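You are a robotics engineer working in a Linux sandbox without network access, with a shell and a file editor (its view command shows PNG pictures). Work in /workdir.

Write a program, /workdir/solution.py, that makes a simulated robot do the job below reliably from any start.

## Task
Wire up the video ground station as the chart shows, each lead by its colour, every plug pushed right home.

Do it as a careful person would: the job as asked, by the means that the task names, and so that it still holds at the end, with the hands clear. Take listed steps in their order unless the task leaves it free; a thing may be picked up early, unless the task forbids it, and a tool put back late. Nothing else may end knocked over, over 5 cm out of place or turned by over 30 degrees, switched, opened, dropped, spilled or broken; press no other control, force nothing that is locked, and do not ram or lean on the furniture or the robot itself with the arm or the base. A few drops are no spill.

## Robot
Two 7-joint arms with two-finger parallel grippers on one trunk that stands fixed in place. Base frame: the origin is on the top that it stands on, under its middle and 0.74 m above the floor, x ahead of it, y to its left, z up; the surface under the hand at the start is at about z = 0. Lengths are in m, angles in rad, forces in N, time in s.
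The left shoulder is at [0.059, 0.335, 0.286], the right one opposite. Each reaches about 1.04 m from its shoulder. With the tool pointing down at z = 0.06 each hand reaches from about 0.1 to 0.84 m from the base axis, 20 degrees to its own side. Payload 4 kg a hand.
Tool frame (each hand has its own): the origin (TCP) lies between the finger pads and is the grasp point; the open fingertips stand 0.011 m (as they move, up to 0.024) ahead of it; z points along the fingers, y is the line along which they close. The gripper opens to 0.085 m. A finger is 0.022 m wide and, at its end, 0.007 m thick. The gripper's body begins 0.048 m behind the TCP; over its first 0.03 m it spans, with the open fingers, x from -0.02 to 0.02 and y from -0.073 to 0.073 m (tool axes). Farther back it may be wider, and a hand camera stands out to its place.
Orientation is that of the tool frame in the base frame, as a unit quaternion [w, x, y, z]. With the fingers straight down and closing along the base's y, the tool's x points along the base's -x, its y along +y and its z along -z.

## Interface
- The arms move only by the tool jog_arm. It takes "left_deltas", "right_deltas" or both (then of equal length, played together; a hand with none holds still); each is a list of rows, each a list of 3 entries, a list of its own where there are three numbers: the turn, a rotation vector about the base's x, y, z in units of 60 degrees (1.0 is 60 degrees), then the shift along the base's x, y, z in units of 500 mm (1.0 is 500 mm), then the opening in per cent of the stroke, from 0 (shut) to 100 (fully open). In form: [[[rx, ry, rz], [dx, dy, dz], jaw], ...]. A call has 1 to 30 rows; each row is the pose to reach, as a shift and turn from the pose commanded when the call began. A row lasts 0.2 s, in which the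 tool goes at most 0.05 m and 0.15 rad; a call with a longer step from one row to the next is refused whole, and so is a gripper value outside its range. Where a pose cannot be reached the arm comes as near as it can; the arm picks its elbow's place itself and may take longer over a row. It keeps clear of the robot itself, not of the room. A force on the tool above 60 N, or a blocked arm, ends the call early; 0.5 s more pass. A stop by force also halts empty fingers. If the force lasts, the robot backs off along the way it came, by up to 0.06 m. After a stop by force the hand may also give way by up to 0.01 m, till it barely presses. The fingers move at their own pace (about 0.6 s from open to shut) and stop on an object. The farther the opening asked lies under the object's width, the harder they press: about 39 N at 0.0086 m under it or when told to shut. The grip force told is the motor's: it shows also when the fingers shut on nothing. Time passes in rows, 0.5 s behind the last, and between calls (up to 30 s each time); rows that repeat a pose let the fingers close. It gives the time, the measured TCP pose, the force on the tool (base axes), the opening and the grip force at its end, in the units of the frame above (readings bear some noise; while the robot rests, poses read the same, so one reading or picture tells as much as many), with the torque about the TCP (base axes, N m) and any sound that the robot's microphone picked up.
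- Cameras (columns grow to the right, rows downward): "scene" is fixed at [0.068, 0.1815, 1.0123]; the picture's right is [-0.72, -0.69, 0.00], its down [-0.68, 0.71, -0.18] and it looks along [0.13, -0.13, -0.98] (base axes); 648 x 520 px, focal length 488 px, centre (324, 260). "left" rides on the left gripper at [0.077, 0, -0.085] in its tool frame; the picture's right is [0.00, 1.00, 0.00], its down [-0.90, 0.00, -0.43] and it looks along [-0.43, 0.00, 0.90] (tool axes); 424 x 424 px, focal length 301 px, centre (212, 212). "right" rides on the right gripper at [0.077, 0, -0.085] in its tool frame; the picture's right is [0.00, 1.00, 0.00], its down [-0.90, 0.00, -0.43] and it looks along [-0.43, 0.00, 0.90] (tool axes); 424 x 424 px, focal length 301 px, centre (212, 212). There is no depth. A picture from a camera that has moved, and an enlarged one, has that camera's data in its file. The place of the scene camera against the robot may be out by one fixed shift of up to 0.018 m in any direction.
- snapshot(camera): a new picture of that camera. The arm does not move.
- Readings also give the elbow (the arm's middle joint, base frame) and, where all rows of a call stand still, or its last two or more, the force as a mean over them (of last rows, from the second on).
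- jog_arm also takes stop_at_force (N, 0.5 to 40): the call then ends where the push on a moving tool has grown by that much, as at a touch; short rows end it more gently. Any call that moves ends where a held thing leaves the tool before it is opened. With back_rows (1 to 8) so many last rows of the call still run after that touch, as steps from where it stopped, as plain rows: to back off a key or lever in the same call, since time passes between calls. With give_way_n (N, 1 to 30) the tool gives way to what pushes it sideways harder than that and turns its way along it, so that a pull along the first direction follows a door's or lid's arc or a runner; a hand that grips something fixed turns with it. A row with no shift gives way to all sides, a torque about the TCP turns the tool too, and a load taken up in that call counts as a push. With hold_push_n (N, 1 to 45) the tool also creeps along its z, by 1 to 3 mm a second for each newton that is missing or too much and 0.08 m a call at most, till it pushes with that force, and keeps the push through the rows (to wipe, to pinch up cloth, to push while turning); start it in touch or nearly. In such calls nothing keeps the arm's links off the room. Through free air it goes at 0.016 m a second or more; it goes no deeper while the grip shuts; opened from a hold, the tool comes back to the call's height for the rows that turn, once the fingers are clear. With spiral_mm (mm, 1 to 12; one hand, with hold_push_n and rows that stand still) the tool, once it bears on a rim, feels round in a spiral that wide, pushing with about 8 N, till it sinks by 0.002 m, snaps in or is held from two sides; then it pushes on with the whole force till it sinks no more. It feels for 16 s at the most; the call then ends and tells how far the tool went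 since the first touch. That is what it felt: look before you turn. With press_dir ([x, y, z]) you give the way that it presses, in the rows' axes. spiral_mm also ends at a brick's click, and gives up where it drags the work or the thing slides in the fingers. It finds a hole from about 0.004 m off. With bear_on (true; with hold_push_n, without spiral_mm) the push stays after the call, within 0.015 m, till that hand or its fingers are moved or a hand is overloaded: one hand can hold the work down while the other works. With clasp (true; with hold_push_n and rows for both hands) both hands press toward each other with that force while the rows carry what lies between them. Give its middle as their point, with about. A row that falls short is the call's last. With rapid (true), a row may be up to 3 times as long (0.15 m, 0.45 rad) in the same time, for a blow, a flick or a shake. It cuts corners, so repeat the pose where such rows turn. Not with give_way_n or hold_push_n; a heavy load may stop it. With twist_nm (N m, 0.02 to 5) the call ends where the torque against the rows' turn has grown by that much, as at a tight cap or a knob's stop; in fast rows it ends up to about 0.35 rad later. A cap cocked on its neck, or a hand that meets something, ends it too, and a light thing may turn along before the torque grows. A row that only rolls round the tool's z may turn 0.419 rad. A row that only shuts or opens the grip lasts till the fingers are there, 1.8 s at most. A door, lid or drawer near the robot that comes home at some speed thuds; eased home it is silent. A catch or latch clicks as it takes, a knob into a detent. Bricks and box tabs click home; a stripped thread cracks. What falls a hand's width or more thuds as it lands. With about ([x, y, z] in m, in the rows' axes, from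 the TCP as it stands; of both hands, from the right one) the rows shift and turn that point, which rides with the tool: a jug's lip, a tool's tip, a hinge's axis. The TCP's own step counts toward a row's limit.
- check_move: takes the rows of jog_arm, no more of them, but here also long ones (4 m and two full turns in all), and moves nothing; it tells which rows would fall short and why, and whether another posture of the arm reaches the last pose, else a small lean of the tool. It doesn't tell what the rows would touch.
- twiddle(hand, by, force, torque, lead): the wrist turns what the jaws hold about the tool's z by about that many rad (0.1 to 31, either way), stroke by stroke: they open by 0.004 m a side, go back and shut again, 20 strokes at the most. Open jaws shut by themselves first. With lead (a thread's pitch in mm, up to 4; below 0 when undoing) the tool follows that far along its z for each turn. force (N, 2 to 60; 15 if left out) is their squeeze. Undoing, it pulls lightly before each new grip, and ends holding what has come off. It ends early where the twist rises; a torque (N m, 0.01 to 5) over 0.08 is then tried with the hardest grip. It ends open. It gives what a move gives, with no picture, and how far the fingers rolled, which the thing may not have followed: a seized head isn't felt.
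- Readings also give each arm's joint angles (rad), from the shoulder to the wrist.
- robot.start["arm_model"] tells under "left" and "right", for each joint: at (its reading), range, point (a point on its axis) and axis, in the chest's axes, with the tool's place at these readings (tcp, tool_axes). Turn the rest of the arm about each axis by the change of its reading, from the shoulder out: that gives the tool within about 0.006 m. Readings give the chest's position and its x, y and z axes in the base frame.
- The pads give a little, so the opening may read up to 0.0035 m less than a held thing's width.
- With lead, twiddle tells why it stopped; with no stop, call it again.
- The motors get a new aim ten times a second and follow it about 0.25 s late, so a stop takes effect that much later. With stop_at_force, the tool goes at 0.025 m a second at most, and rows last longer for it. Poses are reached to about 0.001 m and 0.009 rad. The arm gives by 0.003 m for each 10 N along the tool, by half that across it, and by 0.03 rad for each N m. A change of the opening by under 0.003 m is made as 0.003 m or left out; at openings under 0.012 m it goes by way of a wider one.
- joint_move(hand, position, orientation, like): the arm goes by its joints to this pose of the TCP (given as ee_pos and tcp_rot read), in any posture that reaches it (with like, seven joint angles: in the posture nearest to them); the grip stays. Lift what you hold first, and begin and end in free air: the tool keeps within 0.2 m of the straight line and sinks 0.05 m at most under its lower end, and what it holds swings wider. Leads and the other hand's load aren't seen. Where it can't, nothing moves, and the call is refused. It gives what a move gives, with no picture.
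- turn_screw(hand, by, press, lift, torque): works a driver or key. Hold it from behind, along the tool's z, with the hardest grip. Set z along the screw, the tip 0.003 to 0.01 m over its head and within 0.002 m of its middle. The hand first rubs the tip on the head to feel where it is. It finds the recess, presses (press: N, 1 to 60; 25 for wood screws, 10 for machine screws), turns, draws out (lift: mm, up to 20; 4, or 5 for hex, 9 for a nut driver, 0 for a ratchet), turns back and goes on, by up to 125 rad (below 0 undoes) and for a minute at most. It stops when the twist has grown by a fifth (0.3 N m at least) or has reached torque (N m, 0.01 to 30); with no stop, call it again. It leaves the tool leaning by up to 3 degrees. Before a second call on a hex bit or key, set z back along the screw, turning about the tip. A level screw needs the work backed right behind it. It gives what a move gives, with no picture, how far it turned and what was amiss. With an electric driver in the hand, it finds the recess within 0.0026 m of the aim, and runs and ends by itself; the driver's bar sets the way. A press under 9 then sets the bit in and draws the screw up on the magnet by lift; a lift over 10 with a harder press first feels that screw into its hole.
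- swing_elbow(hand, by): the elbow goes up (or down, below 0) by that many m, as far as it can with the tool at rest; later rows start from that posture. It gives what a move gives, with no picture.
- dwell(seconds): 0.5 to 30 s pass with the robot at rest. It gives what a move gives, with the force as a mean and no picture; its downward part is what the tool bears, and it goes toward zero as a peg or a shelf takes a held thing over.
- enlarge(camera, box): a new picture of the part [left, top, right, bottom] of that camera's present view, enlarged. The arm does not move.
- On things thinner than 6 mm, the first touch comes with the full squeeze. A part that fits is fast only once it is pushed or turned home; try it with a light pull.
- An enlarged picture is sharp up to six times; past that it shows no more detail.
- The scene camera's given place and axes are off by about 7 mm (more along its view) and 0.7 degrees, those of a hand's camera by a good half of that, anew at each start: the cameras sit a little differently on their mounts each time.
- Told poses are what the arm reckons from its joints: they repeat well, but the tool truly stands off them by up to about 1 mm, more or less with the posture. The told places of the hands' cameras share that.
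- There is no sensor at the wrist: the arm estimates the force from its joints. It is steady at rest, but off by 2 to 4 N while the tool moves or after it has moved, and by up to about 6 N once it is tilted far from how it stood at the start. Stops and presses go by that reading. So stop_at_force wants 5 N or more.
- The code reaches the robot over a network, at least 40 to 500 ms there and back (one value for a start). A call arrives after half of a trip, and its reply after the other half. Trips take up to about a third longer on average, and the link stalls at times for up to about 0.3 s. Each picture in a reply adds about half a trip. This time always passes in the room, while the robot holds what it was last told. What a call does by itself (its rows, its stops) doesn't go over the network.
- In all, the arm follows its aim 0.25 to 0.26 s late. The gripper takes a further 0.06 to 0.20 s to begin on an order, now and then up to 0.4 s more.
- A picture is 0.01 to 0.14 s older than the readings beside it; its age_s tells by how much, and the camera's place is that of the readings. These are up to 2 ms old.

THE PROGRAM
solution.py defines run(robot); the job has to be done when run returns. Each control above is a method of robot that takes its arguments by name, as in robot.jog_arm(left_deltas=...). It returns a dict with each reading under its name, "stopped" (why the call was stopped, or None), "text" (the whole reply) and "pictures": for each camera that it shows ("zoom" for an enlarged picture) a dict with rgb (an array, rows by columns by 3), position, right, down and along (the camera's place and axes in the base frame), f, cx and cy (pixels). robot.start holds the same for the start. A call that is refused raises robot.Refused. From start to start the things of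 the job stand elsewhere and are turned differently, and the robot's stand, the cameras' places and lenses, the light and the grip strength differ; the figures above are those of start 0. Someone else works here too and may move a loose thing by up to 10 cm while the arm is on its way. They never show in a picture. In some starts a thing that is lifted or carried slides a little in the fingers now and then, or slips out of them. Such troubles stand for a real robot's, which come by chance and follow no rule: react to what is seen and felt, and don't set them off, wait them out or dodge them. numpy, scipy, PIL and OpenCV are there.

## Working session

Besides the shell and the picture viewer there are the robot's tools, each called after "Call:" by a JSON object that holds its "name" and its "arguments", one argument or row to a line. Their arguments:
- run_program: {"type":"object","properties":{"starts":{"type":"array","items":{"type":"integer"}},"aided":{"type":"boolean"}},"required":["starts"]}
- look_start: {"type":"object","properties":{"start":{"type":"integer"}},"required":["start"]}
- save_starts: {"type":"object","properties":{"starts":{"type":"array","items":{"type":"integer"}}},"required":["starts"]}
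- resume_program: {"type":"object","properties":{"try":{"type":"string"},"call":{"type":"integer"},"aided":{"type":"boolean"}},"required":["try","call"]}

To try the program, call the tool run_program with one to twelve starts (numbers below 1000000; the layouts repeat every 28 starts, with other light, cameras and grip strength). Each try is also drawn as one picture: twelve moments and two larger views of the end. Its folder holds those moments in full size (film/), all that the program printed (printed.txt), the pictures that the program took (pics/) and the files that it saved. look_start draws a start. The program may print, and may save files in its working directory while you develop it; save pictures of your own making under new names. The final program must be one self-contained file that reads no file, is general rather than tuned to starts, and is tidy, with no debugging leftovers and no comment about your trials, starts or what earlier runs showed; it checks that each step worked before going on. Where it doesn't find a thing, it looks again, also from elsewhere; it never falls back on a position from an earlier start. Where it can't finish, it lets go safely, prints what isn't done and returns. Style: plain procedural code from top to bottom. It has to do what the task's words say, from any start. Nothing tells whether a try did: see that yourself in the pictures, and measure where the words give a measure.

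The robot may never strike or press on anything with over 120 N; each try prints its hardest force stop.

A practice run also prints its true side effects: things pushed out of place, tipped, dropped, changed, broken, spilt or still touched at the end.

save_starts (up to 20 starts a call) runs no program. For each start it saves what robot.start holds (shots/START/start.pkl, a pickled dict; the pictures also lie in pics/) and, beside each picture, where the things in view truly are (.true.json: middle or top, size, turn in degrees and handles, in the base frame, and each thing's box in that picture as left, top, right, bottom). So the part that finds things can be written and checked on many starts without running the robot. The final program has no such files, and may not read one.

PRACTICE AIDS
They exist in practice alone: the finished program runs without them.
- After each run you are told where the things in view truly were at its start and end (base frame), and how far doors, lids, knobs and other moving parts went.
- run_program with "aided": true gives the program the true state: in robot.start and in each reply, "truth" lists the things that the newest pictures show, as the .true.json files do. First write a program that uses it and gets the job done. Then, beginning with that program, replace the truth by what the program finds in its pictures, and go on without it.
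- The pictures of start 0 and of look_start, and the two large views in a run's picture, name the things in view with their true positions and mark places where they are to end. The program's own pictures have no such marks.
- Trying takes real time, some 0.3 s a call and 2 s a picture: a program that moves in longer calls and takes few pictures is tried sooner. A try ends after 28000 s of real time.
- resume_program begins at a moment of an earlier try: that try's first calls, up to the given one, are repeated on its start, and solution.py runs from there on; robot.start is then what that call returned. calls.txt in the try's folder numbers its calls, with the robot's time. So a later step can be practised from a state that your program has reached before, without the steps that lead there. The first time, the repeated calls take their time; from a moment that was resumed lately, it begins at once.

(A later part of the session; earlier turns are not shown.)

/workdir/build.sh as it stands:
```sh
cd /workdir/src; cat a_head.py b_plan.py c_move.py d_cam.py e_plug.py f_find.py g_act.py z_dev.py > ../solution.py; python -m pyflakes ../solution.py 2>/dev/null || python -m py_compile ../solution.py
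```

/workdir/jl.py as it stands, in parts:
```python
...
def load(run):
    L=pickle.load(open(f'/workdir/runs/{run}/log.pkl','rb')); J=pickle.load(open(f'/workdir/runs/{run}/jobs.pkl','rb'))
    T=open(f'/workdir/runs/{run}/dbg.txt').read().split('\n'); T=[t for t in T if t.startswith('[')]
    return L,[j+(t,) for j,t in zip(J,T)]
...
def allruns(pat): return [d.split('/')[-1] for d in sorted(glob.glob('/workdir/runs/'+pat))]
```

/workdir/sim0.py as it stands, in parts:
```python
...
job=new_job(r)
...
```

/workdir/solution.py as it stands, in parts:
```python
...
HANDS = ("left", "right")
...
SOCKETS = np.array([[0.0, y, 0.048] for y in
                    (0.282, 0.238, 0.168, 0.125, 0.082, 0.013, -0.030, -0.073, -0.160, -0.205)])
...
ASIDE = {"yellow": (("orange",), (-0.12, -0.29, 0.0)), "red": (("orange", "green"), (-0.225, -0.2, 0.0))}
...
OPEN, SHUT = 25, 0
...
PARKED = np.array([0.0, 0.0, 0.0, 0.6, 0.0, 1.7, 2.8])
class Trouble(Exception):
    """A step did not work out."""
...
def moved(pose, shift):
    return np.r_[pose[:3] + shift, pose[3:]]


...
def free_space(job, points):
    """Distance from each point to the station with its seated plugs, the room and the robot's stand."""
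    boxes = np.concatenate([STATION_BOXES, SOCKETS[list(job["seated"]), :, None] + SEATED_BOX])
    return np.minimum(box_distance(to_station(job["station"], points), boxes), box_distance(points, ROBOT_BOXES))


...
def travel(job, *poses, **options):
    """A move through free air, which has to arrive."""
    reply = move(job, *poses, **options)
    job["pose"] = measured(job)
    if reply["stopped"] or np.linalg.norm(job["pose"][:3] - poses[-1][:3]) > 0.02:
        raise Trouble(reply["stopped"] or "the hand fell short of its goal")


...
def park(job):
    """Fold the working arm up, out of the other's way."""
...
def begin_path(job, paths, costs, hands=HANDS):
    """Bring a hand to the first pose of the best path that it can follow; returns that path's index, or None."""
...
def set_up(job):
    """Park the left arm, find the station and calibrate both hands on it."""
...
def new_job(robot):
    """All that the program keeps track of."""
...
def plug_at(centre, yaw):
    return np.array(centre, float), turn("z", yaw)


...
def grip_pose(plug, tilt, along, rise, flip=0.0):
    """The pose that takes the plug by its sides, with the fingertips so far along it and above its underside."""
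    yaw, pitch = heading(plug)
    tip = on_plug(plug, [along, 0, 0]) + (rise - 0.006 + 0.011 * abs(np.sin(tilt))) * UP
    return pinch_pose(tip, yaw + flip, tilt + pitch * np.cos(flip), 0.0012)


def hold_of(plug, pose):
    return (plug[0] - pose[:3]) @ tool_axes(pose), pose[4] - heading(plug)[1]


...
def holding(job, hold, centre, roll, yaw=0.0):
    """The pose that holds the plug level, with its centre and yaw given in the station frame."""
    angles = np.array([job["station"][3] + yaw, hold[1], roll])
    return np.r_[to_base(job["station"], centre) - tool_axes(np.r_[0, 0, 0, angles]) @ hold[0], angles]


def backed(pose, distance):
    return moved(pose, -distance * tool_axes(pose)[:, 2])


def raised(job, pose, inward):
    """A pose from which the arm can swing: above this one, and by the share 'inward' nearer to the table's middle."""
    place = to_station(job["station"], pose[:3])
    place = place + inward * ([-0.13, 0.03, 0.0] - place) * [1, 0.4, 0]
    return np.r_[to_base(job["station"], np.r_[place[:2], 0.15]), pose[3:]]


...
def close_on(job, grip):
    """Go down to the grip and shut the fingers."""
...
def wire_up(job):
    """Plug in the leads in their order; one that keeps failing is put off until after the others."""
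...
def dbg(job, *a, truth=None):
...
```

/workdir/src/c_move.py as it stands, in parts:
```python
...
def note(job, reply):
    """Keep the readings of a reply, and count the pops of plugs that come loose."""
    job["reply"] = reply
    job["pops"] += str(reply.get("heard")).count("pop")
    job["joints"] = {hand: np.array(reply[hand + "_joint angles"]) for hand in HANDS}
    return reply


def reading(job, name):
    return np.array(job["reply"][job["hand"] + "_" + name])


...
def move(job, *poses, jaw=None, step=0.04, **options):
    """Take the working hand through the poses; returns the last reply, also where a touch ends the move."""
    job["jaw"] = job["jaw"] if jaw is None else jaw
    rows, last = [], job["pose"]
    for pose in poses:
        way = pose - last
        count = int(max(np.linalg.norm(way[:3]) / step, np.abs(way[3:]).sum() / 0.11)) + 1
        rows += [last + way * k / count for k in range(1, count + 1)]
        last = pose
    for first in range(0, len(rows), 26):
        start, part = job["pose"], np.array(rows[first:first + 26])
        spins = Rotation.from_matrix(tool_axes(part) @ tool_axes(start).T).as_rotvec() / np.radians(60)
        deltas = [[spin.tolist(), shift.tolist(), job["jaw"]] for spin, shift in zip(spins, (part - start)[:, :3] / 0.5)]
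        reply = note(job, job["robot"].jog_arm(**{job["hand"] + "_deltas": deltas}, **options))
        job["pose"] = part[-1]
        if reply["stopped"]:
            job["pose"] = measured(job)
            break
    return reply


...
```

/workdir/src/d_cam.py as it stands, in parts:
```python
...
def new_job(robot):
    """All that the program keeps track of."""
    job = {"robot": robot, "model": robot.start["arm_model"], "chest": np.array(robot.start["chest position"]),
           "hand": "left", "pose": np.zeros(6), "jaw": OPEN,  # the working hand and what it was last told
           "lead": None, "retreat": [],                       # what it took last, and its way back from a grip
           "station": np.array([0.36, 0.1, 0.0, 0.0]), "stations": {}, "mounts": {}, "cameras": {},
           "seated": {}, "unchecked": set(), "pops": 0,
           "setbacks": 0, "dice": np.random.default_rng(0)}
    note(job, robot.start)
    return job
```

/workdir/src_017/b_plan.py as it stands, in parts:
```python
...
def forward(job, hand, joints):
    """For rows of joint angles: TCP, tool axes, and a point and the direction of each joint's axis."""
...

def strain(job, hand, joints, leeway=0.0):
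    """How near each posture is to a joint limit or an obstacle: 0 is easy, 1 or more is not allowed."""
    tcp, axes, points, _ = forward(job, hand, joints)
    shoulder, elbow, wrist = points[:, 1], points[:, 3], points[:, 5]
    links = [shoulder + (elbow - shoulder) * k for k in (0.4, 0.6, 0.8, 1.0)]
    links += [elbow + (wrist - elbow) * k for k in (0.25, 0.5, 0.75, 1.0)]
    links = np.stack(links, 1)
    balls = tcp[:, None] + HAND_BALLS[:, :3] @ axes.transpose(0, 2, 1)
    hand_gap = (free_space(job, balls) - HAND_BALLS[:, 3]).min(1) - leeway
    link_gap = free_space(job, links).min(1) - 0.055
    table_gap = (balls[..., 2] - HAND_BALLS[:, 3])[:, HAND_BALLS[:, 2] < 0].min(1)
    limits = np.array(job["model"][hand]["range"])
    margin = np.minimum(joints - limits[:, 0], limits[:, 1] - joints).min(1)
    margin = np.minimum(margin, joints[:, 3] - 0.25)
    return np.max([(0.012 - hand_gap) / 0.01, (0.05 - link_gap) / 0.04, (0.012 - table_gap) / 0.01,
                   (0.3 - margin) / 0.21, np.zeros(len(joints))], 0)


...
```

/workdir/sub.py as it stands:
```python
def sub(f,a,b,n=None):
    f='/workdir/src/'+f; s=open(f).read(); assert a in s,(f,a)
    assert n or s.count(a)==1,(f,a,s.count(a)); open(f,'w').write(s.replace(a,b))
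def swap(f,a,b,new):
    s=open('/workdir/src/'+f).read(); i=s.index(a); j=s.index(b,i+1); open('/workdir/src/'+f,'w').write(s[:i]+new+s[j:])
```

```bash
cd /workdir && python - <<'E'
from sub import *
swap('b_plan.py','def strain(','    balls = tcp','''def skeleton(job, hand, joints):
    """For rows of joint angles: six points each along the upper arm, the forearm and the hand; TCP and tool axes."""
    tcp, axes, points, _ = forward(job, hand, joints)
    corners = (points[:, 1], points[:, 3], points[:, 5], tcp)
    bones = [start + (end - start) * k / 6 for start, end in itertools.pairwise(corners) for k in range(1, 7)]
    return np.stack(bones, 1), tcp, axes


def strain(job, hand, joints, leeway=0.0):
    """How near each posture is to a joint limit, an obstacle or the parked arm: 0 is easy, 1 or more is not allowed."""
    bones, tcp, axes = skeleton(job, hand, joints)
    arm_gap = np.linalg.norm(bones[:, :16, None] - job["other arm"][hand], axis=-1).min((1, 2))
''')
sub('b_plan.py','free_space(job, links).min(1) - 0.055','free_space(job, bones[:, [2, 3, 4, 5, 7, 8, 9, 10, 11]]).min(1) - 0.055'.replace('[2, 3, 4, 5, 7, 8, 9, 10, 11]','2:12'))
sub('b_plan.py','''                   (0.3 - margin) / 0.21, np.zeros''','''                   (0.17 - arm_gap) / 0.055, (0.3 - margin) / 0.21, np.zeros''')
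sub('d_cam.py','''    note(job, robot.start)
''','''    job["other arm"] = {hand: skeleton(job, other, PARKED[None])[0][0] for hand, other in (HANDS, HANDS[::-1])}
    note(job, robot.start)
''')
sub('c_move.py','''        job["pose"] = part[-1]
        if reply["stopped"]:
''','''        job["pose"] = part[-1]
        if reply["stopped"] or np.linalg.norm(reading(job, "ee_pos") - part[-1, :3]) > 0.02:
''')
sub('c_move.py','''returns the last reply, also where a touch ends the move."""''','''returns the last reply, also where the move ends early."""''')
E
sed -i 's/itertools.pairwise(corners)/zip(corners, corners[1:])/' src/b_plan.py; bash build.sh; sed -n '/^def skeleton/,/^def path_strain/p' solution.py; cat > chk3.py <<'E'
from jl import *
import importlib.util
old={}; exec(''.join(open(f'/workdir/src_017/{n}.py').read() for n in ('a_head','b_plan')),old)
n=0; bad=[]
for run in allruns('020_*'):
    L,J=load(run)
    for j in J:
        if j[1] in('shut','push','hover','measure','line_up'):
            s=j[2]; job.update(station=s['station'],seated=s['seated']); h=s['hand']; q=s['joints'][h][None]; n+=1
            a,b=old['strain'](job,h,q)[0],strain(job,h,q)[0]
            if b>a+0.05 and b>.6: bad.append((run[9:],j[0],j[1],round(float(a),2),round(float(b),2)))
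print(n,len(bad),bad)
E
python chk3.py
```

```text
def skeleton(job, hand, joints):
    """For rows of joint angles: six points each along the upper arm, the forearm and the hand; TCP and tool axes."""
    tcp, axes, points, _ = forward(job, hand, joints)
    corners = (points[:, 1], points[:, 3], points[:, 5], tcp)
    bones = [start + (end - start) * k / 6 for start, end in zip(corners, corners[1:]) for k in range(1, 7)]
    return np.stack(bones, 1), tcp, axes


def strain(job, hand, joints, leeway=0.0):
    """How near each posture is to a joint limit, an obstacle or the parked arm: 0 is easy, 1 or more is not allowed."""
    bones, tcp, axes = skeleton(job, hand, joints)
    arm_gap = np.linalg.norm(bones[:, :16, None] - job["other arm"][hand], axis=-1).min((1, 2))
    balls = tcp[:, None] + HAND_BALLS[:, :3] @ axes.transpose(0, 2, 1)
    hand_gap = (free_space(job, balls) - HAND_BALLS[:, 3]).min(1) - leeway
    link_gap = free_space(job, bones[:, 2:12]).min(1) - 0.055
    table_gap = (balls[..., 2] - HAND_BALLS[:, 3])[:, HAND_BALLS[:, 2] < 0].min(1)
    limits = np.array(job["model"][hand]["range"])
    margin = np.minimum(joints - limits[:, 0], limits[:, 1] - joints).min(1)
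    margin = np.minimum(margin, joints[:, 3] - 0.25)
    return np.max([(0.012 - hand_gap) / 0.01, (0.05 - link_gap) / 0.04, (0.012 - table_gap) / 0.01,
                   (0.17 - arm_gap) / 0.055, (0.3 - margin) / 0.21, np.zeros(len(joints))], 0)


def path_strain(job, hand, joints, paths):
710 5 [('335', 157, 'hover', 0.81, 0.89), ('339', 136, 'hover', 0.58, 0.76), ('349', 210, 'hover', 0.57, 0.93), ('349', 215, 'shut', 0.57, 0.81), ('355', 273, 'hover', 0.39, 0.64)]
```

```bash
cd /workdir && bash build.sh && cat >> solution.py <<'E'

def _pull(job, index, out, drop):
    colour = job["seated"].pop(index); flat = plug_at([0, 0, 0.006], 0.0); paths, holds, costs = [], [], []
    for tilt, roll in itertools.product((0.2, 0.42), (0.0, 0.25, -0.25, 0.5, -0.5)):
        holds.append(hold_of(flat, grip_pose(flat, tilt, -0.004, 0.0012)))
        grip = holding(job, holds[-1], SOCKETS[index] + [-0.014, 0, 0], roll); top = raised(job, backed(grip, 0.04), 0.8)
        paths.append([top, backed(grip, 0.04), grip, backed(grip, 0.04), top]); costs.append(tilt + abs(roll))
    path = paths[begin_path(job, paths, costs)]; job["seated"][index] = colour
    travel(job, path[1]); close_on(job, path[2])
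    move(job, moved(path[2], [-out, 0, 0]), step=0.003); move(job, job["pose"], jaw=OPEN)
    travel(job, backed(job["pose"], 0.04)); travel(job, path[-1])
    dbg(job, 'pulled', index, out, job['pops'])

_carry = carry
_n = [0]
def carry(job, *poses):
    _n[0] += 1
    if _n[0] in (3, 6, 10, 14) and job.get('drops') and len(poses) > 2:
        _carry(job, *poses[:2]); move(job, job["pose"], jaw=OPEN); move(job, job["pose"], jaw=SHUT); dbg(job, 'DROPPED', job['lead'])
        raise Trouble('forced drop')
    _carry(job, *poses)

def _run(robot):
    job = new_job(robot); set_up(job)
    k = int(round(robot.start['left_ee_pos'][0] * 1e4)) % 2
    job['drops'] = job['station'][0] > 0.42
    wire_up(job); ASIDE.clear()
    if not job['drops']:
        _pull(job, 6, 0.006, False); _pull(job, 2, 0.006, False); wire_up(job)
        dbg(job, 'ROUND', job['seated'], job['unchecked'], job['pops'])
        _pull(job, 3, 0.035, True); wire_up(job)
        dbg(job, 'ROUND', job['seated'], job['unchecked'], job['pops'])
        job['pops'] = 1; wire_up(job)
    dbg(job, 'ROUND', job['seated'], job['unchecked'], job['pops'])
    park(job)
E
```

```text
(no output)
```

Call:
{"name": "run_program", "arguments": {
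  "starts": [308,317,316,319],
  "aided": true
}}

```text
start 308: the program ran to its end; ended at 1159 s after 689 calls; force stops 0; side effects: none; picture: runs/021_start308/film.png
truly, at the start (base frame, m): white power lead middle [0.249, 0.396, 0.003]; white power plug middle [0.339, 0.368, 0.006], turned -123.0 degrees; white power plug middle [0.312, 0.326, 0.006], turned -123.0 degrees; green video lead middle [0.114, 0.078, 0.003]; green video plug middle [0.201, 0.173, 0.006], turned -54.0 degrees; green video plug middle [0.225, 0.121, 0.006], turned -52.0 degrees; orange power lead middle [0.203, -0.017, 0.004]; orange power plug middle [0.306, -0.006, 0.006], turned -95.0 degrees; orange power plug middle [0.298, -0.056, 0.006], turned -101.0 degrees; red power lead middle [0.194, -0.149, 0.002]; red power plug middle [0.316, -0.139, 0.006], turned -94.0 degrees; red power plug middle [0.307, -0.188, 0.006], turned -100.0 degrees; yellow video lead middle [0.262, -0.251, 0.003]; yellow video plug middle [0.358, -0.24, 0.006], turned -99.0 degrees; yellow video plug middle [0.35, -0.289, 0.006], turned -99.0 degrees; wiring chart middle [0.586, 0.06, 0.133], turned -90.0 degrees
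truly, at the end (base frame, m): white power lead middle [0.291, 0.025, 0.023]; white power plug middle [0.376, 0.082, 0.048], turned -90.0 degrees; white power plug middle [0.376, -0.03, 0.048], turned -90.0 degrees; green video lead middle [0.274, 0.006, 0.024]; green video plug middle [0.378, 0.125, 0.048], turned -68.0 degrees; green video plug middle [0.378, -0.16, 0.048], turned -90.0 degrees; orange power lead middle [0.282, -0.135, 0.023]; orange power plug middle [0.376, -0.073, 0.048], turned -90.0 degrees; orange power plug middle [0.376, -0.205, 0.048], turned -90.0 degrees; red power lead middle [0.265, 0.133, 0.03]; red power plug middle [0.376, 0.282, 0.048], turned 90.0 degrees; red power plug middle [0.376, 0.013, 0.048], turned -89.0 degrees; yellow video lead middle [0.328, 0.19, 0.068]; yellow video plug middle [0.378, 0.168, 0.048], turned 90.0 degrees; yellow video plug middle [0.378, 0.238, 0.048], turned -89.0 degrees
Setback: no hand can get at the red lead
Setback: the fingers met something on the way down
real time 1262 calls 689 troubles 2

start 317: the program ran to its end; ended at 6427 s after 3473 calls; force stops 0; side effects: none; picture: runs/021_start317/film.png
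truly, at the start (base frame, m): white power lead middle [0.218, 0.369, 0.003]; white power plug middle [0.313, 0.371, 0.006], turned -104.0 degrees; white power plug middle [0.301, 0.323, 0.006], turned -104.0 degrees; green video lead middle [0.183, 0.161, 0.002]; green video plug middle [0.293, 0.221, 0.006], turned -73.0 degrees; green video plug middle [0.307, 0.173, 0.006], turned -74.0 degrees; orange power lead middle [0.189, 0.065, 0.006]; orange power plug middle [0.293, 0.074, 0.006], turned -95.0 degrees; orange power plug middle [0.284, 0.026, 0.006], turned -100.0 degrees; red power lead middle [0.163, 0.021, 0.003]; red power plug middle [0.277, -0.018, 0.006], turned -120.0 degrees; red power plug middle [0.252, -0.061, 0.006], turned -120.0 degrees; yellow video lead middle [0.259, -0.151, 0.003]; yellow video plug middle [0.355, -0.147, 0.006], turned -102.0 degrees; yellow video plug middle [0.344, -0.195, 0.006], turned -102.0 degrees; wiring chart middle [0.586, 0.11, 0.133], turned -90.0 degrees
truly, at the end (base frame, m): white power lead middle [0.29, 0.074, 0.026]; white power plug middle [0.376, 0.132, 0.048], turned -90.0 degrees; white power plug middle [0.376, 0.02, 0.048], turned -91.0 degrees; green video lead middle [0.272, 0.033, 0.029]; green video plug middle [0.378, 0.175, 0.048], turned -90.0 degrees; green video plug middle [0.378, -0.11, 0.048], turned -90.0 degrees; orange power lead middle [0.28, -0.09, 0.025]; orange power plug middle [0.376, -0.023, 0.048], turned -90.0 degrees; orange power plug middle [0.376, -0.155, 0.048], turned -90.0 degrees; red power lead middle [0.269, 0.227, 0.026]; red power plug middle [0.376, 0.063, 0.048], turned -90.0 degrees; red power plug middle [0.376, 0.332, 0.048], turned 90.0 degrees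; yellow video lead middle [0.337, 0.28, 0.08]; yellow video plug middle [0.379, 0.218, 0.048], turned 90.0 degrees; yellow video plug middle [0.379, 0.288, 0.048], turned -170.0 degrees
Setback: the plug has left its socket
Setback: no hand can get at the green lead
Setback: no hand can get at the green lead
Setback: no hand can get at the green lead
Setback: no hand can get at the green lead
Setback: no hand can get at the green lead
Setback: no hand can get at the green lead
Setback: no hand can get at the green lead
Setback: no hand can get at the green lead
Setback: stopped in row 9 (left hand): the arm was blocked; the commanded pose is now the measured one
Setback: no hand can get at the green lead
Setback: no hand can get at the green lead
Setback: no hand can get at the green lead
Setback: no hand can get at the green lead
Setback: no hand can get at the green lead
Setback: no hand can get at the green lead
Setback: no hand can get at the green lead
Setback: no hand can get at the green lead
Setback: the hand fell short of its goal
Setback: no hand can get at the green lead
Setback: no hand can get at the green lead
Setback: no hand can get at the green lead
Setback: no hand can get at the green lead
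Setback: no hand can get at the green lead
Setback: no hand can get at the green lead
Setback: no hand can get at the green lead
Setback: no hand can get at the green lead
Setback: no hand can get at the green lead
Setback: no hand can get at the green lead
Setback: no hand can get at the green lead
Setback: no hand can get at the green lead
Setback: no hand can get at the green lead
Setback: no hand can get at the green lead
Setback: no hand can get at the green lead
Setback: no hand can get at the green lead
Setback: no hand can get at the green lead
Setback: no hand can get at the green lead
real time 7036 calls 3473 troubles 37

start 316: the program ran to its end; ended at 846 s after 485 calls; force stops 0; side effects: none; picture: runs/021_start316/film.png
truly, at the start (base frame, m): white power lead middle [0.262, 0.317, 0.003]; white power plug middle [0.329, 0.383, 0.006], turned -61.0 degrees; white power plug middle [0.354, 0.34, 0.006], turned -61.0 degrees; green video lead middle [0.224, 0.153, 0.002]; green video plug middle [0.338, 0.201, 0.006], turned -79.0 degrees; green video plug middle [0.347, 0.151, 0.006], turned -79.0 degrees; orange power lead middle [0.249, 0.021, 0.002]; orange power plug middle [0.349, 0.042, 0.006], turned -92.0 degrees; orange power plug middle [0.347, -0.008, 0.006], turned -92.0 degrees; red power lead middle [0.239, -0.163, 0.002]; red power plug middle [0.329, -0.082, 0.006], turned -60.0 degrees; red power plug middle [0.354, -0.125, 0.006], turned -60.0 degrees; yellow video lead middle [0.225, -0.242, 0.004]; yellow video plug middle [0.316, -0.21, 0.006], turned -85.0 degrees; yellow video plug middle [0.32, -0.26, 0.006], turned -86.0 degrees; wiring chart middle [0.636, 0.11, 0.133], turned -90.0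 degrees
truly, at the end (base frame, m): white power lead middle [0.341, 0.075, 0.024]; white power plug middle [0.426, 0.132, 0.048], turned -90.0 degrees; white power plug middle [0.426, 0.02, 0.048], turned -90.0 degrees; green video lead middle [0.312, 0.034, 0.019]; green video plug middle [0.429, 0.175, 0.048], turned -90.0 degrees; green video plug middle [0.428, -0.11, 0.048], turned -90.0 degrees; orange power lead middle [0.329, -0.082, 0.03]; orange power plug middle [0.426, -0.023, 0.049], turned -90.0 degrees; orange power plug middle [0.426, -0.155, 0.048], turned -90.0 degrees; red power lead middle [0.316, 0.217, 0.022]; red power plug middle [0.426, 0.063, 0.048], turned -90.0 degrees; red power plug middle [0.426, 0.332, 0.048], turned 90.0 degrees; yellow video lead middle [0.34, 0.251, 0.024]; yellow video plug middle [0.429, 0.288, 0.048], turned -90.0 degrees; yellow video plug middle [0.428, 0.218, 0.048], turned -90.0 degrees
Setback: forced drop
Setback: forced drop
Setback: forced drop
Setback: forced drop
real time 804 calls 485 troubles 4

start 319: the program ran to its end; ended at 861 s after 492 calls; force stops 0; side effects: none; picture: runs/021_start319/film.png
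truly, at the start (base frame, m): white power lead middle [0.32, 0.232, 0.003]; white power plug middle [0.376, 0.308, 0.006], turned -53.0 degrees; white power plug middle [0.407, 0.268, 0.006], turned -52.0 degrees; green video lead middle [0.255, 0.12, 0.003]; green video plug middle [0.356, 0.193, 0.006], turned -64.0 degrees; green video plug middle [0.375, 0.147, 0.006], turned -68.0 degrees; orange power lead middle [0.308, 0.002, 0.003]; orange power plug middle [0.403, 0.033, 0.006], turned -89.0 degrees; orange power plug middle [0.411, -0.018, 0.006], turned -88.0 degrees; red power lead middle [0.278, -0.131, 0.002]; red power plug middle [0.397, -0.159, 0.006], turned -113.0 degrees; red power plug middle [0.375, -0.203, 0.006], turned -115.0 degrees; yellow video lead middle [0.317, -0.244, 0.003]; yellow video plug middle [0.407, -0.278, 0.006], turned -126.0 degrees; yellow video plug middle [0.377, -0.319, 0.006], turned -126.0 degrees; wiring chart middle [0.636, 0.06, 0.133], turned -90.0 degrees
truly, at the end (base frame, m): white power lead middle [0.341, 0.023, 0.023]; white power plug middle [0.426, 0.082, 0.048], turned -90.0 degrees; white power plug middle [0.426, -0.03, 0.048], turned -90.0 degrees; green video lead middle [0.326, -0.028, 0.02]; green video plug middle [0.428, 0.125, 0.048], turned -90.0 degrees; green video plug middle [0.428, -0.16, 0.048], turned -90.0 degrees; orange power lead middle [0.333, -0.153, 0.02]; orange power plug middle [0.426, -0.073, 0.048], turned -90.0 degrees; orange power plug middle [0.426, -0.205, 0.048], turned -90.0 degrees; red power lead middle [0.312, 0.15, 0.017]; red power plug middle [0.426, 0.282, 0.048], turned -90.0 degrees; red power plug middle [0.426, 0.013, 0.048], turned -90.0 degrees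; yellow video lead middle [0.361, 0.178, 0.039]; yellow video plug middle [0.429, 0.168, 0.048], turned -90.0 degrees; yellow video plug middle [0.429, 0.238, 0.048], turned -90.0 degrees
Setback: forced drop
Setback: forced drop
Setback: forced drop
Setback: forced drop
real time 895 calls 492 troubles 4
```

```bash
cd /workdir && bash build.sh; f() { sed -E 's/  +/ /g; s/([0-9]\.[0-9]{3})[0-9]+/\1/g; s/ ERR.*//' | cut -c1-150; }; grep -v -e search -e clutter -e eased -e opened -e '] down' runs/021_start317/dbg.txt | awk '/pulled 6/{p=1} p' | awk '/check/{if($4<0.7||$5>2||$6>4||$6<-4)print;next}1' | head -48 | f; echo ...; grep -B4 -A1 'blocked' runs/021_start317/dbg.txt | grep -v search| head -8 | f; grep -n ROUND runs/021_start317/dbg.txt | cut -c1-20; echo; grep -B2 TROUBLE runs/021_start308/dbg.txt | f
```

```text
[3213] pulled 6 0.006 0
[3219] shut 0.012 [-0.887 0.854 -0.208 0.042 -3.649 0.196] [ 0.8 1. -0.2]
[3223] pulled 2 0.006 0
[3223] ROUND {9: 'orange', 7: 'orange', 5: 'red', 4: 'white', 0: 'red', 1: 'yellow', 8: 'green', 3: 'green', 6: 'white', 2: 'yellow'} set() 0
[3229] shut 0.012 [-0.8 0.154 0.092 -0.347 -5.635 -3.788] [-0.2 2.8 0.3]
 # 3230 jog_arm pop | 
[3233] pulled 3 0.035 1
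[3239] check 3 0.54 4.8 0.7
[3256] measure green left 0.97 (([0.332, 0.16 , 0.007]), ([-18.336, -1.796]))
[3260] plug_in green 3 40 ('right', (0.42, -0.004, 0.001), -0.320, 0.0) None False
[3262] hover 0.97 [ 1.123 -1.608 -0.013] [-0.502 0.072]
[3267] shut 0.012 [-0.944 -0.307 0.532 0.947 -2.094 -1.152] [-0.4 0.7 0.5]
[3269] line_up 0.73 [ 0.775 -0.548 1.364] -2.7 0.92 [-0.299 0.3 ]
[3273] push 27.2 None [-1.9 -0.7 1.4] 0.012
[3277] push 19.3 None [-4.2 0.6 -1.8] 0.012
[3280] push 14.6 snap [-22.2 -6.8 5.2] 0.012
[3297] ROUND {9: 'orange', 7: 'orange', 5: 'red', 4: 'white', 0: 'red', 1: 'yellow', 8: 'green', 6: 'white', 2: 'yellow', 3: 'green'} set() 0
[3319] shut 0.012 [ 0.27 0.843 0.166 1.614 1.07 -1.956] [-1.4 5.1 4.2]
[3320] push 15.8 None [-26.5 8.8 9.6] 0.012
[3331] shut 0.012 [ -0.133 -0.1 0.39 -11.498 -1.609 -8.961] [0.1 0.1 2.5]
[3332] push 16.1 None [-27. 2. 10.2] 0.012
[3345] shut 0.012 [-0.394 -0.5 0.39 -6.332 -3.656 2.579] [-1.1 -1.7 1.6]
[3346] push 16.8 None [-20.3 -9.5 6.7] 0.012
[3359] shut 0.016 [-0.497 0.273 -0.277 -4.083 1.701 -0.529] [0.7 2.3 3.4]
[3360] push 17.2 None [-24.6 8.3 9. ] 0.016
[3373] shut 0.012 [ 0.035 -0.7 -0.31 -3.162 6.308 -5.76 ] [-1. -0.6 1.2]
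[3374] push 16.0 None [-21.4 -6.3 6.8] 0.012
[3383] shut 0.012 [-0.251 0.253 0.592 4.822 0.343 7.76 ] [1.1 4.1 0.3]
[3384] push 16.5 None [-20.1 -6.4 7.1] 0.012
[3394] shut 0.012 [-0.172 0.253 0.192 2.032 0.332 0. ] [-1. 1.9 0.4]
[3395] push 16.0 None [-28.9 0.6 10. ] 0.012
[3406] shut 0.012 [-0.503 0.153 -0.008 2.432 0.333 3.98 ] [-0.6 3.1 1.1]
[3407] push 16.3 None [-26.2 -2.9 10.3] 0.012
[3418] shut 0.012 [-0.383 0.154 0.092 8.2 -5.635 1.409] [0. 2. 0.5]
[3419] push 16.2 None [-23.3 -4.4 7.8] 0.012
[3430] shut 0.012 [-0.799 0.154 -0.508 3.622 0.329 -4.18 ] [0.2 0.1 0.6]
[3431] push 16.4 None [-21.8 -6.2 6.8] 0.012
[3453] shut 0.012 [-0.019 0.354 1.292 3.82 2.32 -2.192] [-1.5 0.5 -1.3]
[3454] push 15.6 None [-21.6 -8.7 4.8] 0.012
[3471] ROUND {8: 'green', 6: 'white', 9: 'orange', 2: 'yellow', 1: 'yellow', 7: 'orange', 5: 'red', 4: 'white', 3: 'green', 0: 'red'} set() 0
...
[1295] measure green left 0.5 (([ 0.34 , -0.087, 0.012]), ([170.83 , 1.318]))
[1300] drag green 4 428 ('left', ([-0.083, -0.133]), ([-0.239, 0. ]), ([-0.162, -0.2 ]), -0.097)
[1303] down [ 0.42 -0.545 0.3 4.481 1.987 0.234] [1.6 0.9 2.8]
[1304] shut 0.002 [ 0.32 -0.245 0. -5.446 0. 0. ] [1.8 1.1 2.1]
 # 1305 jog_arm None | stopped in row 9 (left hand): the arm was blocked; the commanded pose is now the measured one
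[1305] TROUBLE green stopped in row 9 (left hand): the arm was blocked; the commanded pose is now the measured one
1089:[3223] ROUND {9
1128:[3297] ROUND {9
1214:[3471] ROUND {8

[261] shift red 4 0 False
[263] drag red 4 0 False
[263] TROUBLE red no hand can get at the red lead
--
[350] hover 0.69 [ 0.801 -2.547 -0.008] [ 0.074 -0.003]
[352] down [-1.346 1.09 7.144 1.561 -4.876 0.978] [-3.5 -1.9 14. ]
[352] TROUBLE yellow the fingers met something on the way down
```

```bash
cd /workdir && cat ev.sh sh.sh && ls runs | tail -30 && wc -l src/* && head -c 6000 runs/021_start317/dbg.txt
```

```text
for r in runs/$1; do echo "== $(basename $r)"; grep -h -E "#|TROUBLE|\] drag|\] shift${2:+|$2}" $r/dbg.txt | grep -v -E ' 0 False( None False)?$' | sed -E 's/[][(),]//g; s/\x27//g; s/ +/ /g; s/([0-9]\.[0-9]{3})[0-9]+/\1/g; s/ None False//; s/plug_in/in/; s/TROUBLE/T/' | cut -c1-${3:-80}; done
grep -v -e clutter -e '] down' -e eased -e opened -e '] hover' -e '] shut 0.012 ' -e 'fell short' runs/$1/dbg.txt | sed -E 's/\(([0-9.]+), \(\[ *([^]]*)\]\), ([-0-9.]+)\)/\1@\2/g; s/  +/ /g; s/([0-9]\.[0-9]{3})[0-9]+/\1/g' | awk '/search/{print substr($0,1,100);next}{print substr($0,1,170)}'
018_start308
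018_start309
018_start310
018_start313
018_start314
018_start315
018_start316
018_start317
018_start319
018_start327
018_start332
018_start335
019_start310
019_start335
020_start335
020_start338
020_start339
020_start340
020_start346
020_start348
020_start349
020_start350
020_start353
020_start355
020_start357
020_start362
021_start308
021_start316
021_start317
021_start319
  127 src/a_head.py
  125 src/b_plan.py
  103 src/c_move.py
  190 src/d_cam.py
  149 src/e_plug.py
  176 src/f_find.py
  502 src/g_act.py
   52 src/y_data.py
   43 src/z_dev.py
 1467 total
[26] search yellow 301 [(0.99, ([-0.038, -0.195]), -0.2), (0.63, ([-0.067, -0.19 ]), -3.14), (0.61, ([-0.077, -0.232]), 2.95), (0.57, ([-0.125, -0.156]), 0.0)]
[28] search yellow 301 [(0.99, ([-0.038, -0.195]), -0.2), (0.63, ([-0.067, -0.19 ]), -3.14), (0.61, ([-0.077, -0.232]), 2.95), (0.57, ([-0.125, -0.156]), 0.0)]
[31] search yellow 301 [(1.0, ([-0.039, -0.196]), -0.2), (1.0, ([-0.048, -0.244]), -0.2), (0.69, ([-0.067, -0.193]), -3.14), (0.67, ([-0.075, -0.236]), 2.75)]
[39] measure yellow left 0.96 (([ 0.343, -0.194,  0.005]), ([-12.164,  -1.117])) ERR [ 1.7  0.8 -0.5] yaw -0.2 pitch -1.1 (tilt 90)
[40] shift yellow 3 288 ('left', (0.3, 0.0, 0.0012, 0.0), ([-0.126, -0.289]))
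[42] hover 0.99 [ 0.504 -0.045 -0.011] [-0.038 -0.01 ] ERR [ 2.2  0.7 -0.5] yaw -0.2 pitch -1.1 (tilt 90)
[44] down [-0.363 -0.376 -0.026 -1.881  4.497 -1.597] [-0.1  2.8  0.9]
[45] shut 0.012 [-0.463 -0.476  0.074 -2.163  4.71  -3.565] [-0.2  2.8  1. ]
[53] search yellow 301 [(0.99, ([-0.038, -0.199]), 0.0), (0.67, ([-0.066, -0.201]), -2.95), (0.56, ([-0.087, -0.196]), 2.95), (0.55, ([-0.176, -0.169]), -3.14)]
[55] search yellow 301 [(0.99, ([-0.038, -0.199]), 0.0), (0.67, ([-0.066, -0.201]), -2.95), (0.56, ([-0.087, -0.196]), 2.95), (0.55, ([-0.176, -0.169]), -3.14)]
[58] search yellow 301 [(1.0, ([-0.038, -0.2  ]), 0.0), (0.99, ([-0.115, -0.29 ]), -0.59), (0.68, ([-0.065, -0.203]), -2.95), (0.64, ([-0.088, -0.199]), -0.59)]
[60] search red 301 [(0.99, ([-0.138, -0.112]), -0.59), (0.97, ([-0.112, -0.068]), -0.59), (0.59, ([-0.138, -0.056]), 2.75), (0.57, ([-0.157, -0.094]), 2.36)]
[68] measure red left 0.97 (([ 0.253, -0.06 ,  0.006]), ([-29.644,  -0.513])) ERR [ 0.9  1.4 -0.2] yaw 0.4 pitch -0.5 (tilt 90)
[69] shift red 3 240 ('left', (0.0, 0.0, 0.0012, 0.0), ([-0.239, -0.164]))
[71] hover 0.98 [-0.016 -0.352 -0.01 ] [-0.018 -0.005] ERR [ 0.9  1.  -0.2] yaw 0.3 pitch -0.5 (tilt 90)
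[75] down [-0.37   0.373 -0.598  2.048  1.817 -3.973] [0.8 1.5 3.8]
[76] shut 0.012 [-0.37   0.373 -0.298  2.048  1.817 -3.973] [0.6 1.4 3.6]
[84] search red 301 [(0.96, ([-0.112, -0.068]), -0.59), (0.62, ([-0.229, -0.168]), -1.57), (0.61, ([-0.136, -0.057]), 2.75), (0.51, ([-0.206,  0.042]), -0.2)]
[86] search red 301 [(0.96, ([-0.112, -0.068]), -0.59), (0.62, ([-0.229, -0.168]), -1.57), (0.61, ([-0.136, -0.057]), 2.75), (0.51, ([-0.206,  0.042]), -0.2)]
[89] search red 301 [(0.98, ([-0.113, -0.066]), -0.39), (0.62, ([-0.229, -0.168]), -1.57), (0.61, ([-0.136, -0.057]), 2.75), (0.52, ([-0.158, -0.036]), 2.16)]
[91] search red 301 [(0.98, ([-0.113, -0.066]), -0.39), (0.62, ([-0.229, -0.168]), -1.57), (0.61, ([-0.136, -0.057]), 2.75), (0.52, ([-0.158, -0.036]), 2.16)]
[96] search red 301 [(0.98, ([-0.113, -0.065]), -0.39), (0.62, ([-0.228, -0.167]), -1.57), (0.61, ([-0.135, -0.056]), 2.75), (0.58, ([-0.217,  0.045]), 0.0)]
[99] search red 301 [(0.98, ([-0.113, -0.067]), -0.39), (0.96, ([-0.232, -0.167]), -0.79), (0.61, ([-0.135, -0.056]), 2.75), (0.6, ([-0.218,  0.043]), 0.0)]
[101] search orange 301 [(0.98, ([-0.107, -0.024]), -0.2), (0.98, ([-0.096,  0.024]), 0.0), (0.59, ([-0.125,  0.024]), -3.14), (0.52, ([-0.134, -0.016]), 2.75)]
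[107] measure orange right 0.98 (([0.284, 0.026, 0.006]), ([-10.075,  -1.987])) ERR [ 0.4 -0.3  0.2] yaw -0.1 pitch -2.0 (tilt 88)
[108] plug_in orange 9 40 ('right', (0.42, -0.004, 0.0012), -0.1758367532008123, -0.5) None False
[110] hover 1.0 [ 1.026  0.224 -0.013] [-0.083 -0.018] ERR [ 1.5 -0.   0.1] yaw -0.2 pitch -2.0 (tilt 88)
[112] down [-0.014 -0.556  0.009 -2.57  -3.023 -1.943] [-0.6  0.8  1.1]
[113] shut 0.012 [-0.014 -0.256  0.109  3.773  2.766 -0.611] [-1.2  0.7  0.7]
[115] line_up 0.87 [ 0.164 -1.071  0.279] 1.8 0.78 [-0.791  0.233] ERR [ 1.6 -0.3 -0.2] yaw -0.2 pitch 0.1 (tilt 90)
[119] push 14.6 snap [-2.1 -0.7  0.8] 0.012
[120] eased [-0.2   -0.3   -0.1    4.441  6.94   9.075] [-4.2 -1.   3.1]
[121] opened [-0.2   -0.4   -0.1    4.366  8.978 11.073] [-0.4 -0.4  0.7]
[125] search orange 301 [(0.97, ([-0.103,  0.004]), 0.98), (0.61, ([-0.048, -0.231]), 0.0), (0.54, ([-0.088, -0.231]), -3.14), (0.5, ([-0.117, -0.021]), -1.96)]
[131] measure orange right 0.98 (([0.286, 0.054, 0.008]), ([56.422, -2.533])) ERR [-0.4 -0.5  1.1] yaw 0.4 pitch -2.5 (tilt 87)
[131] clutter 0.42 [0 1 0]
[131] clutter 0.58 [0 3]
[132] plug_in orange 7 40 ('right', (0.2, -0.004, 0.0012), 0.9847553395562172, 0.0) None False
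[134] hover 0.96 [-0.793 -0.618 -0.014] [-0.051 -0.011] ERR [-1.2 -1.2  1. ] yaw 0.4 pitch -2.5 (tilt 87)
[136] down [ 0.058  0.281  0.284 -2.16   1.042 -4.271] [0.5 0.7 0.9]
[137] shut 0.012 [ 0.058  0.381  0.284 -1.811  1.164  0.186] [0.6 0.6 2. ]
[139] line_up 0.92 [ 0.353 -0.436  0.404] 3.5 0.77 [0.02  0.002] ERR [-1.6  0.2  1.3] yaw -0.3 pitch 0.4 (tilt 93)
[143] push 18.1 snap [-3.3  0.1  1.1] 0.012
[144] eased [-0.2    0.    -0.2   -1.992  3.981  0.192] [-4.7  0.3  2.4]
[145] opened [-0.2   -0.1   -0.2   -1.79   5.973  2.18 ] [-1.2  0.8 -0.3]
[149] search green 301 [(0.99, ([-0.099,  0.171]), 0.39), (0.98, ([-0.086,  0.121]), 0.2), (0.59, ([-0.125,  0.159]), -2.55), (0.58, ([-0.114,  0.115]), -2.95)]
[155] measure green right 0.96 (([0.306, 0.171, 0.006]), ([16.411, -0.339])) ERR [ 0.9 -1.1 -0.3] yaw 0.4 pitch -0.3 (tilt 90)
[156] plug_in green 8 40 ('right', (0.42, -0.004, 0.0012), 0.28643411354185305, -0.25) None False
[158] hover 0.98 [ 0.657 -0.095 -0.012] [-0.099 -0.02 ] ERR [ 1.5 -1.2 -0.3] yaw 0.3 pitch -0.4 (tilt 90)
[160] down [-0.493  0.13  -0.24   0.713 -4.351  2.263] [-1.1  0.8  2.1]
[161] shut 0.012 [-0.493  0.03  -0.04   0.657 -2.412  1.984] [-0.8  1.   2. ]
[163] line_up 0.81 [ 0.192 -0.57   0.341] 0.3 0.87 [-0.655  0.154] ERR [ 1.3  0.2 -0.9] yaw -0.2 pitch -0.2 (tilt 90)
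[165] push 14.9 snap [-2.6  0.6 -0.5] 0.012
[166] eased [-0.3    0.    -0.5   -3.371 14.636  2.455] [-4.5 -0.3  0.2]
[167] opened [ 0.9    0.3   -0.6   -3.371 14.636  2.455] [-0.9  0.7  0.6]
[171] search green 301 [(0.95, ([-0.099,  0.163]), 1.18), (0.58, ([-0.048, -0.178]), 0.0), (0.55, ([-0.091, -0.178]),
```

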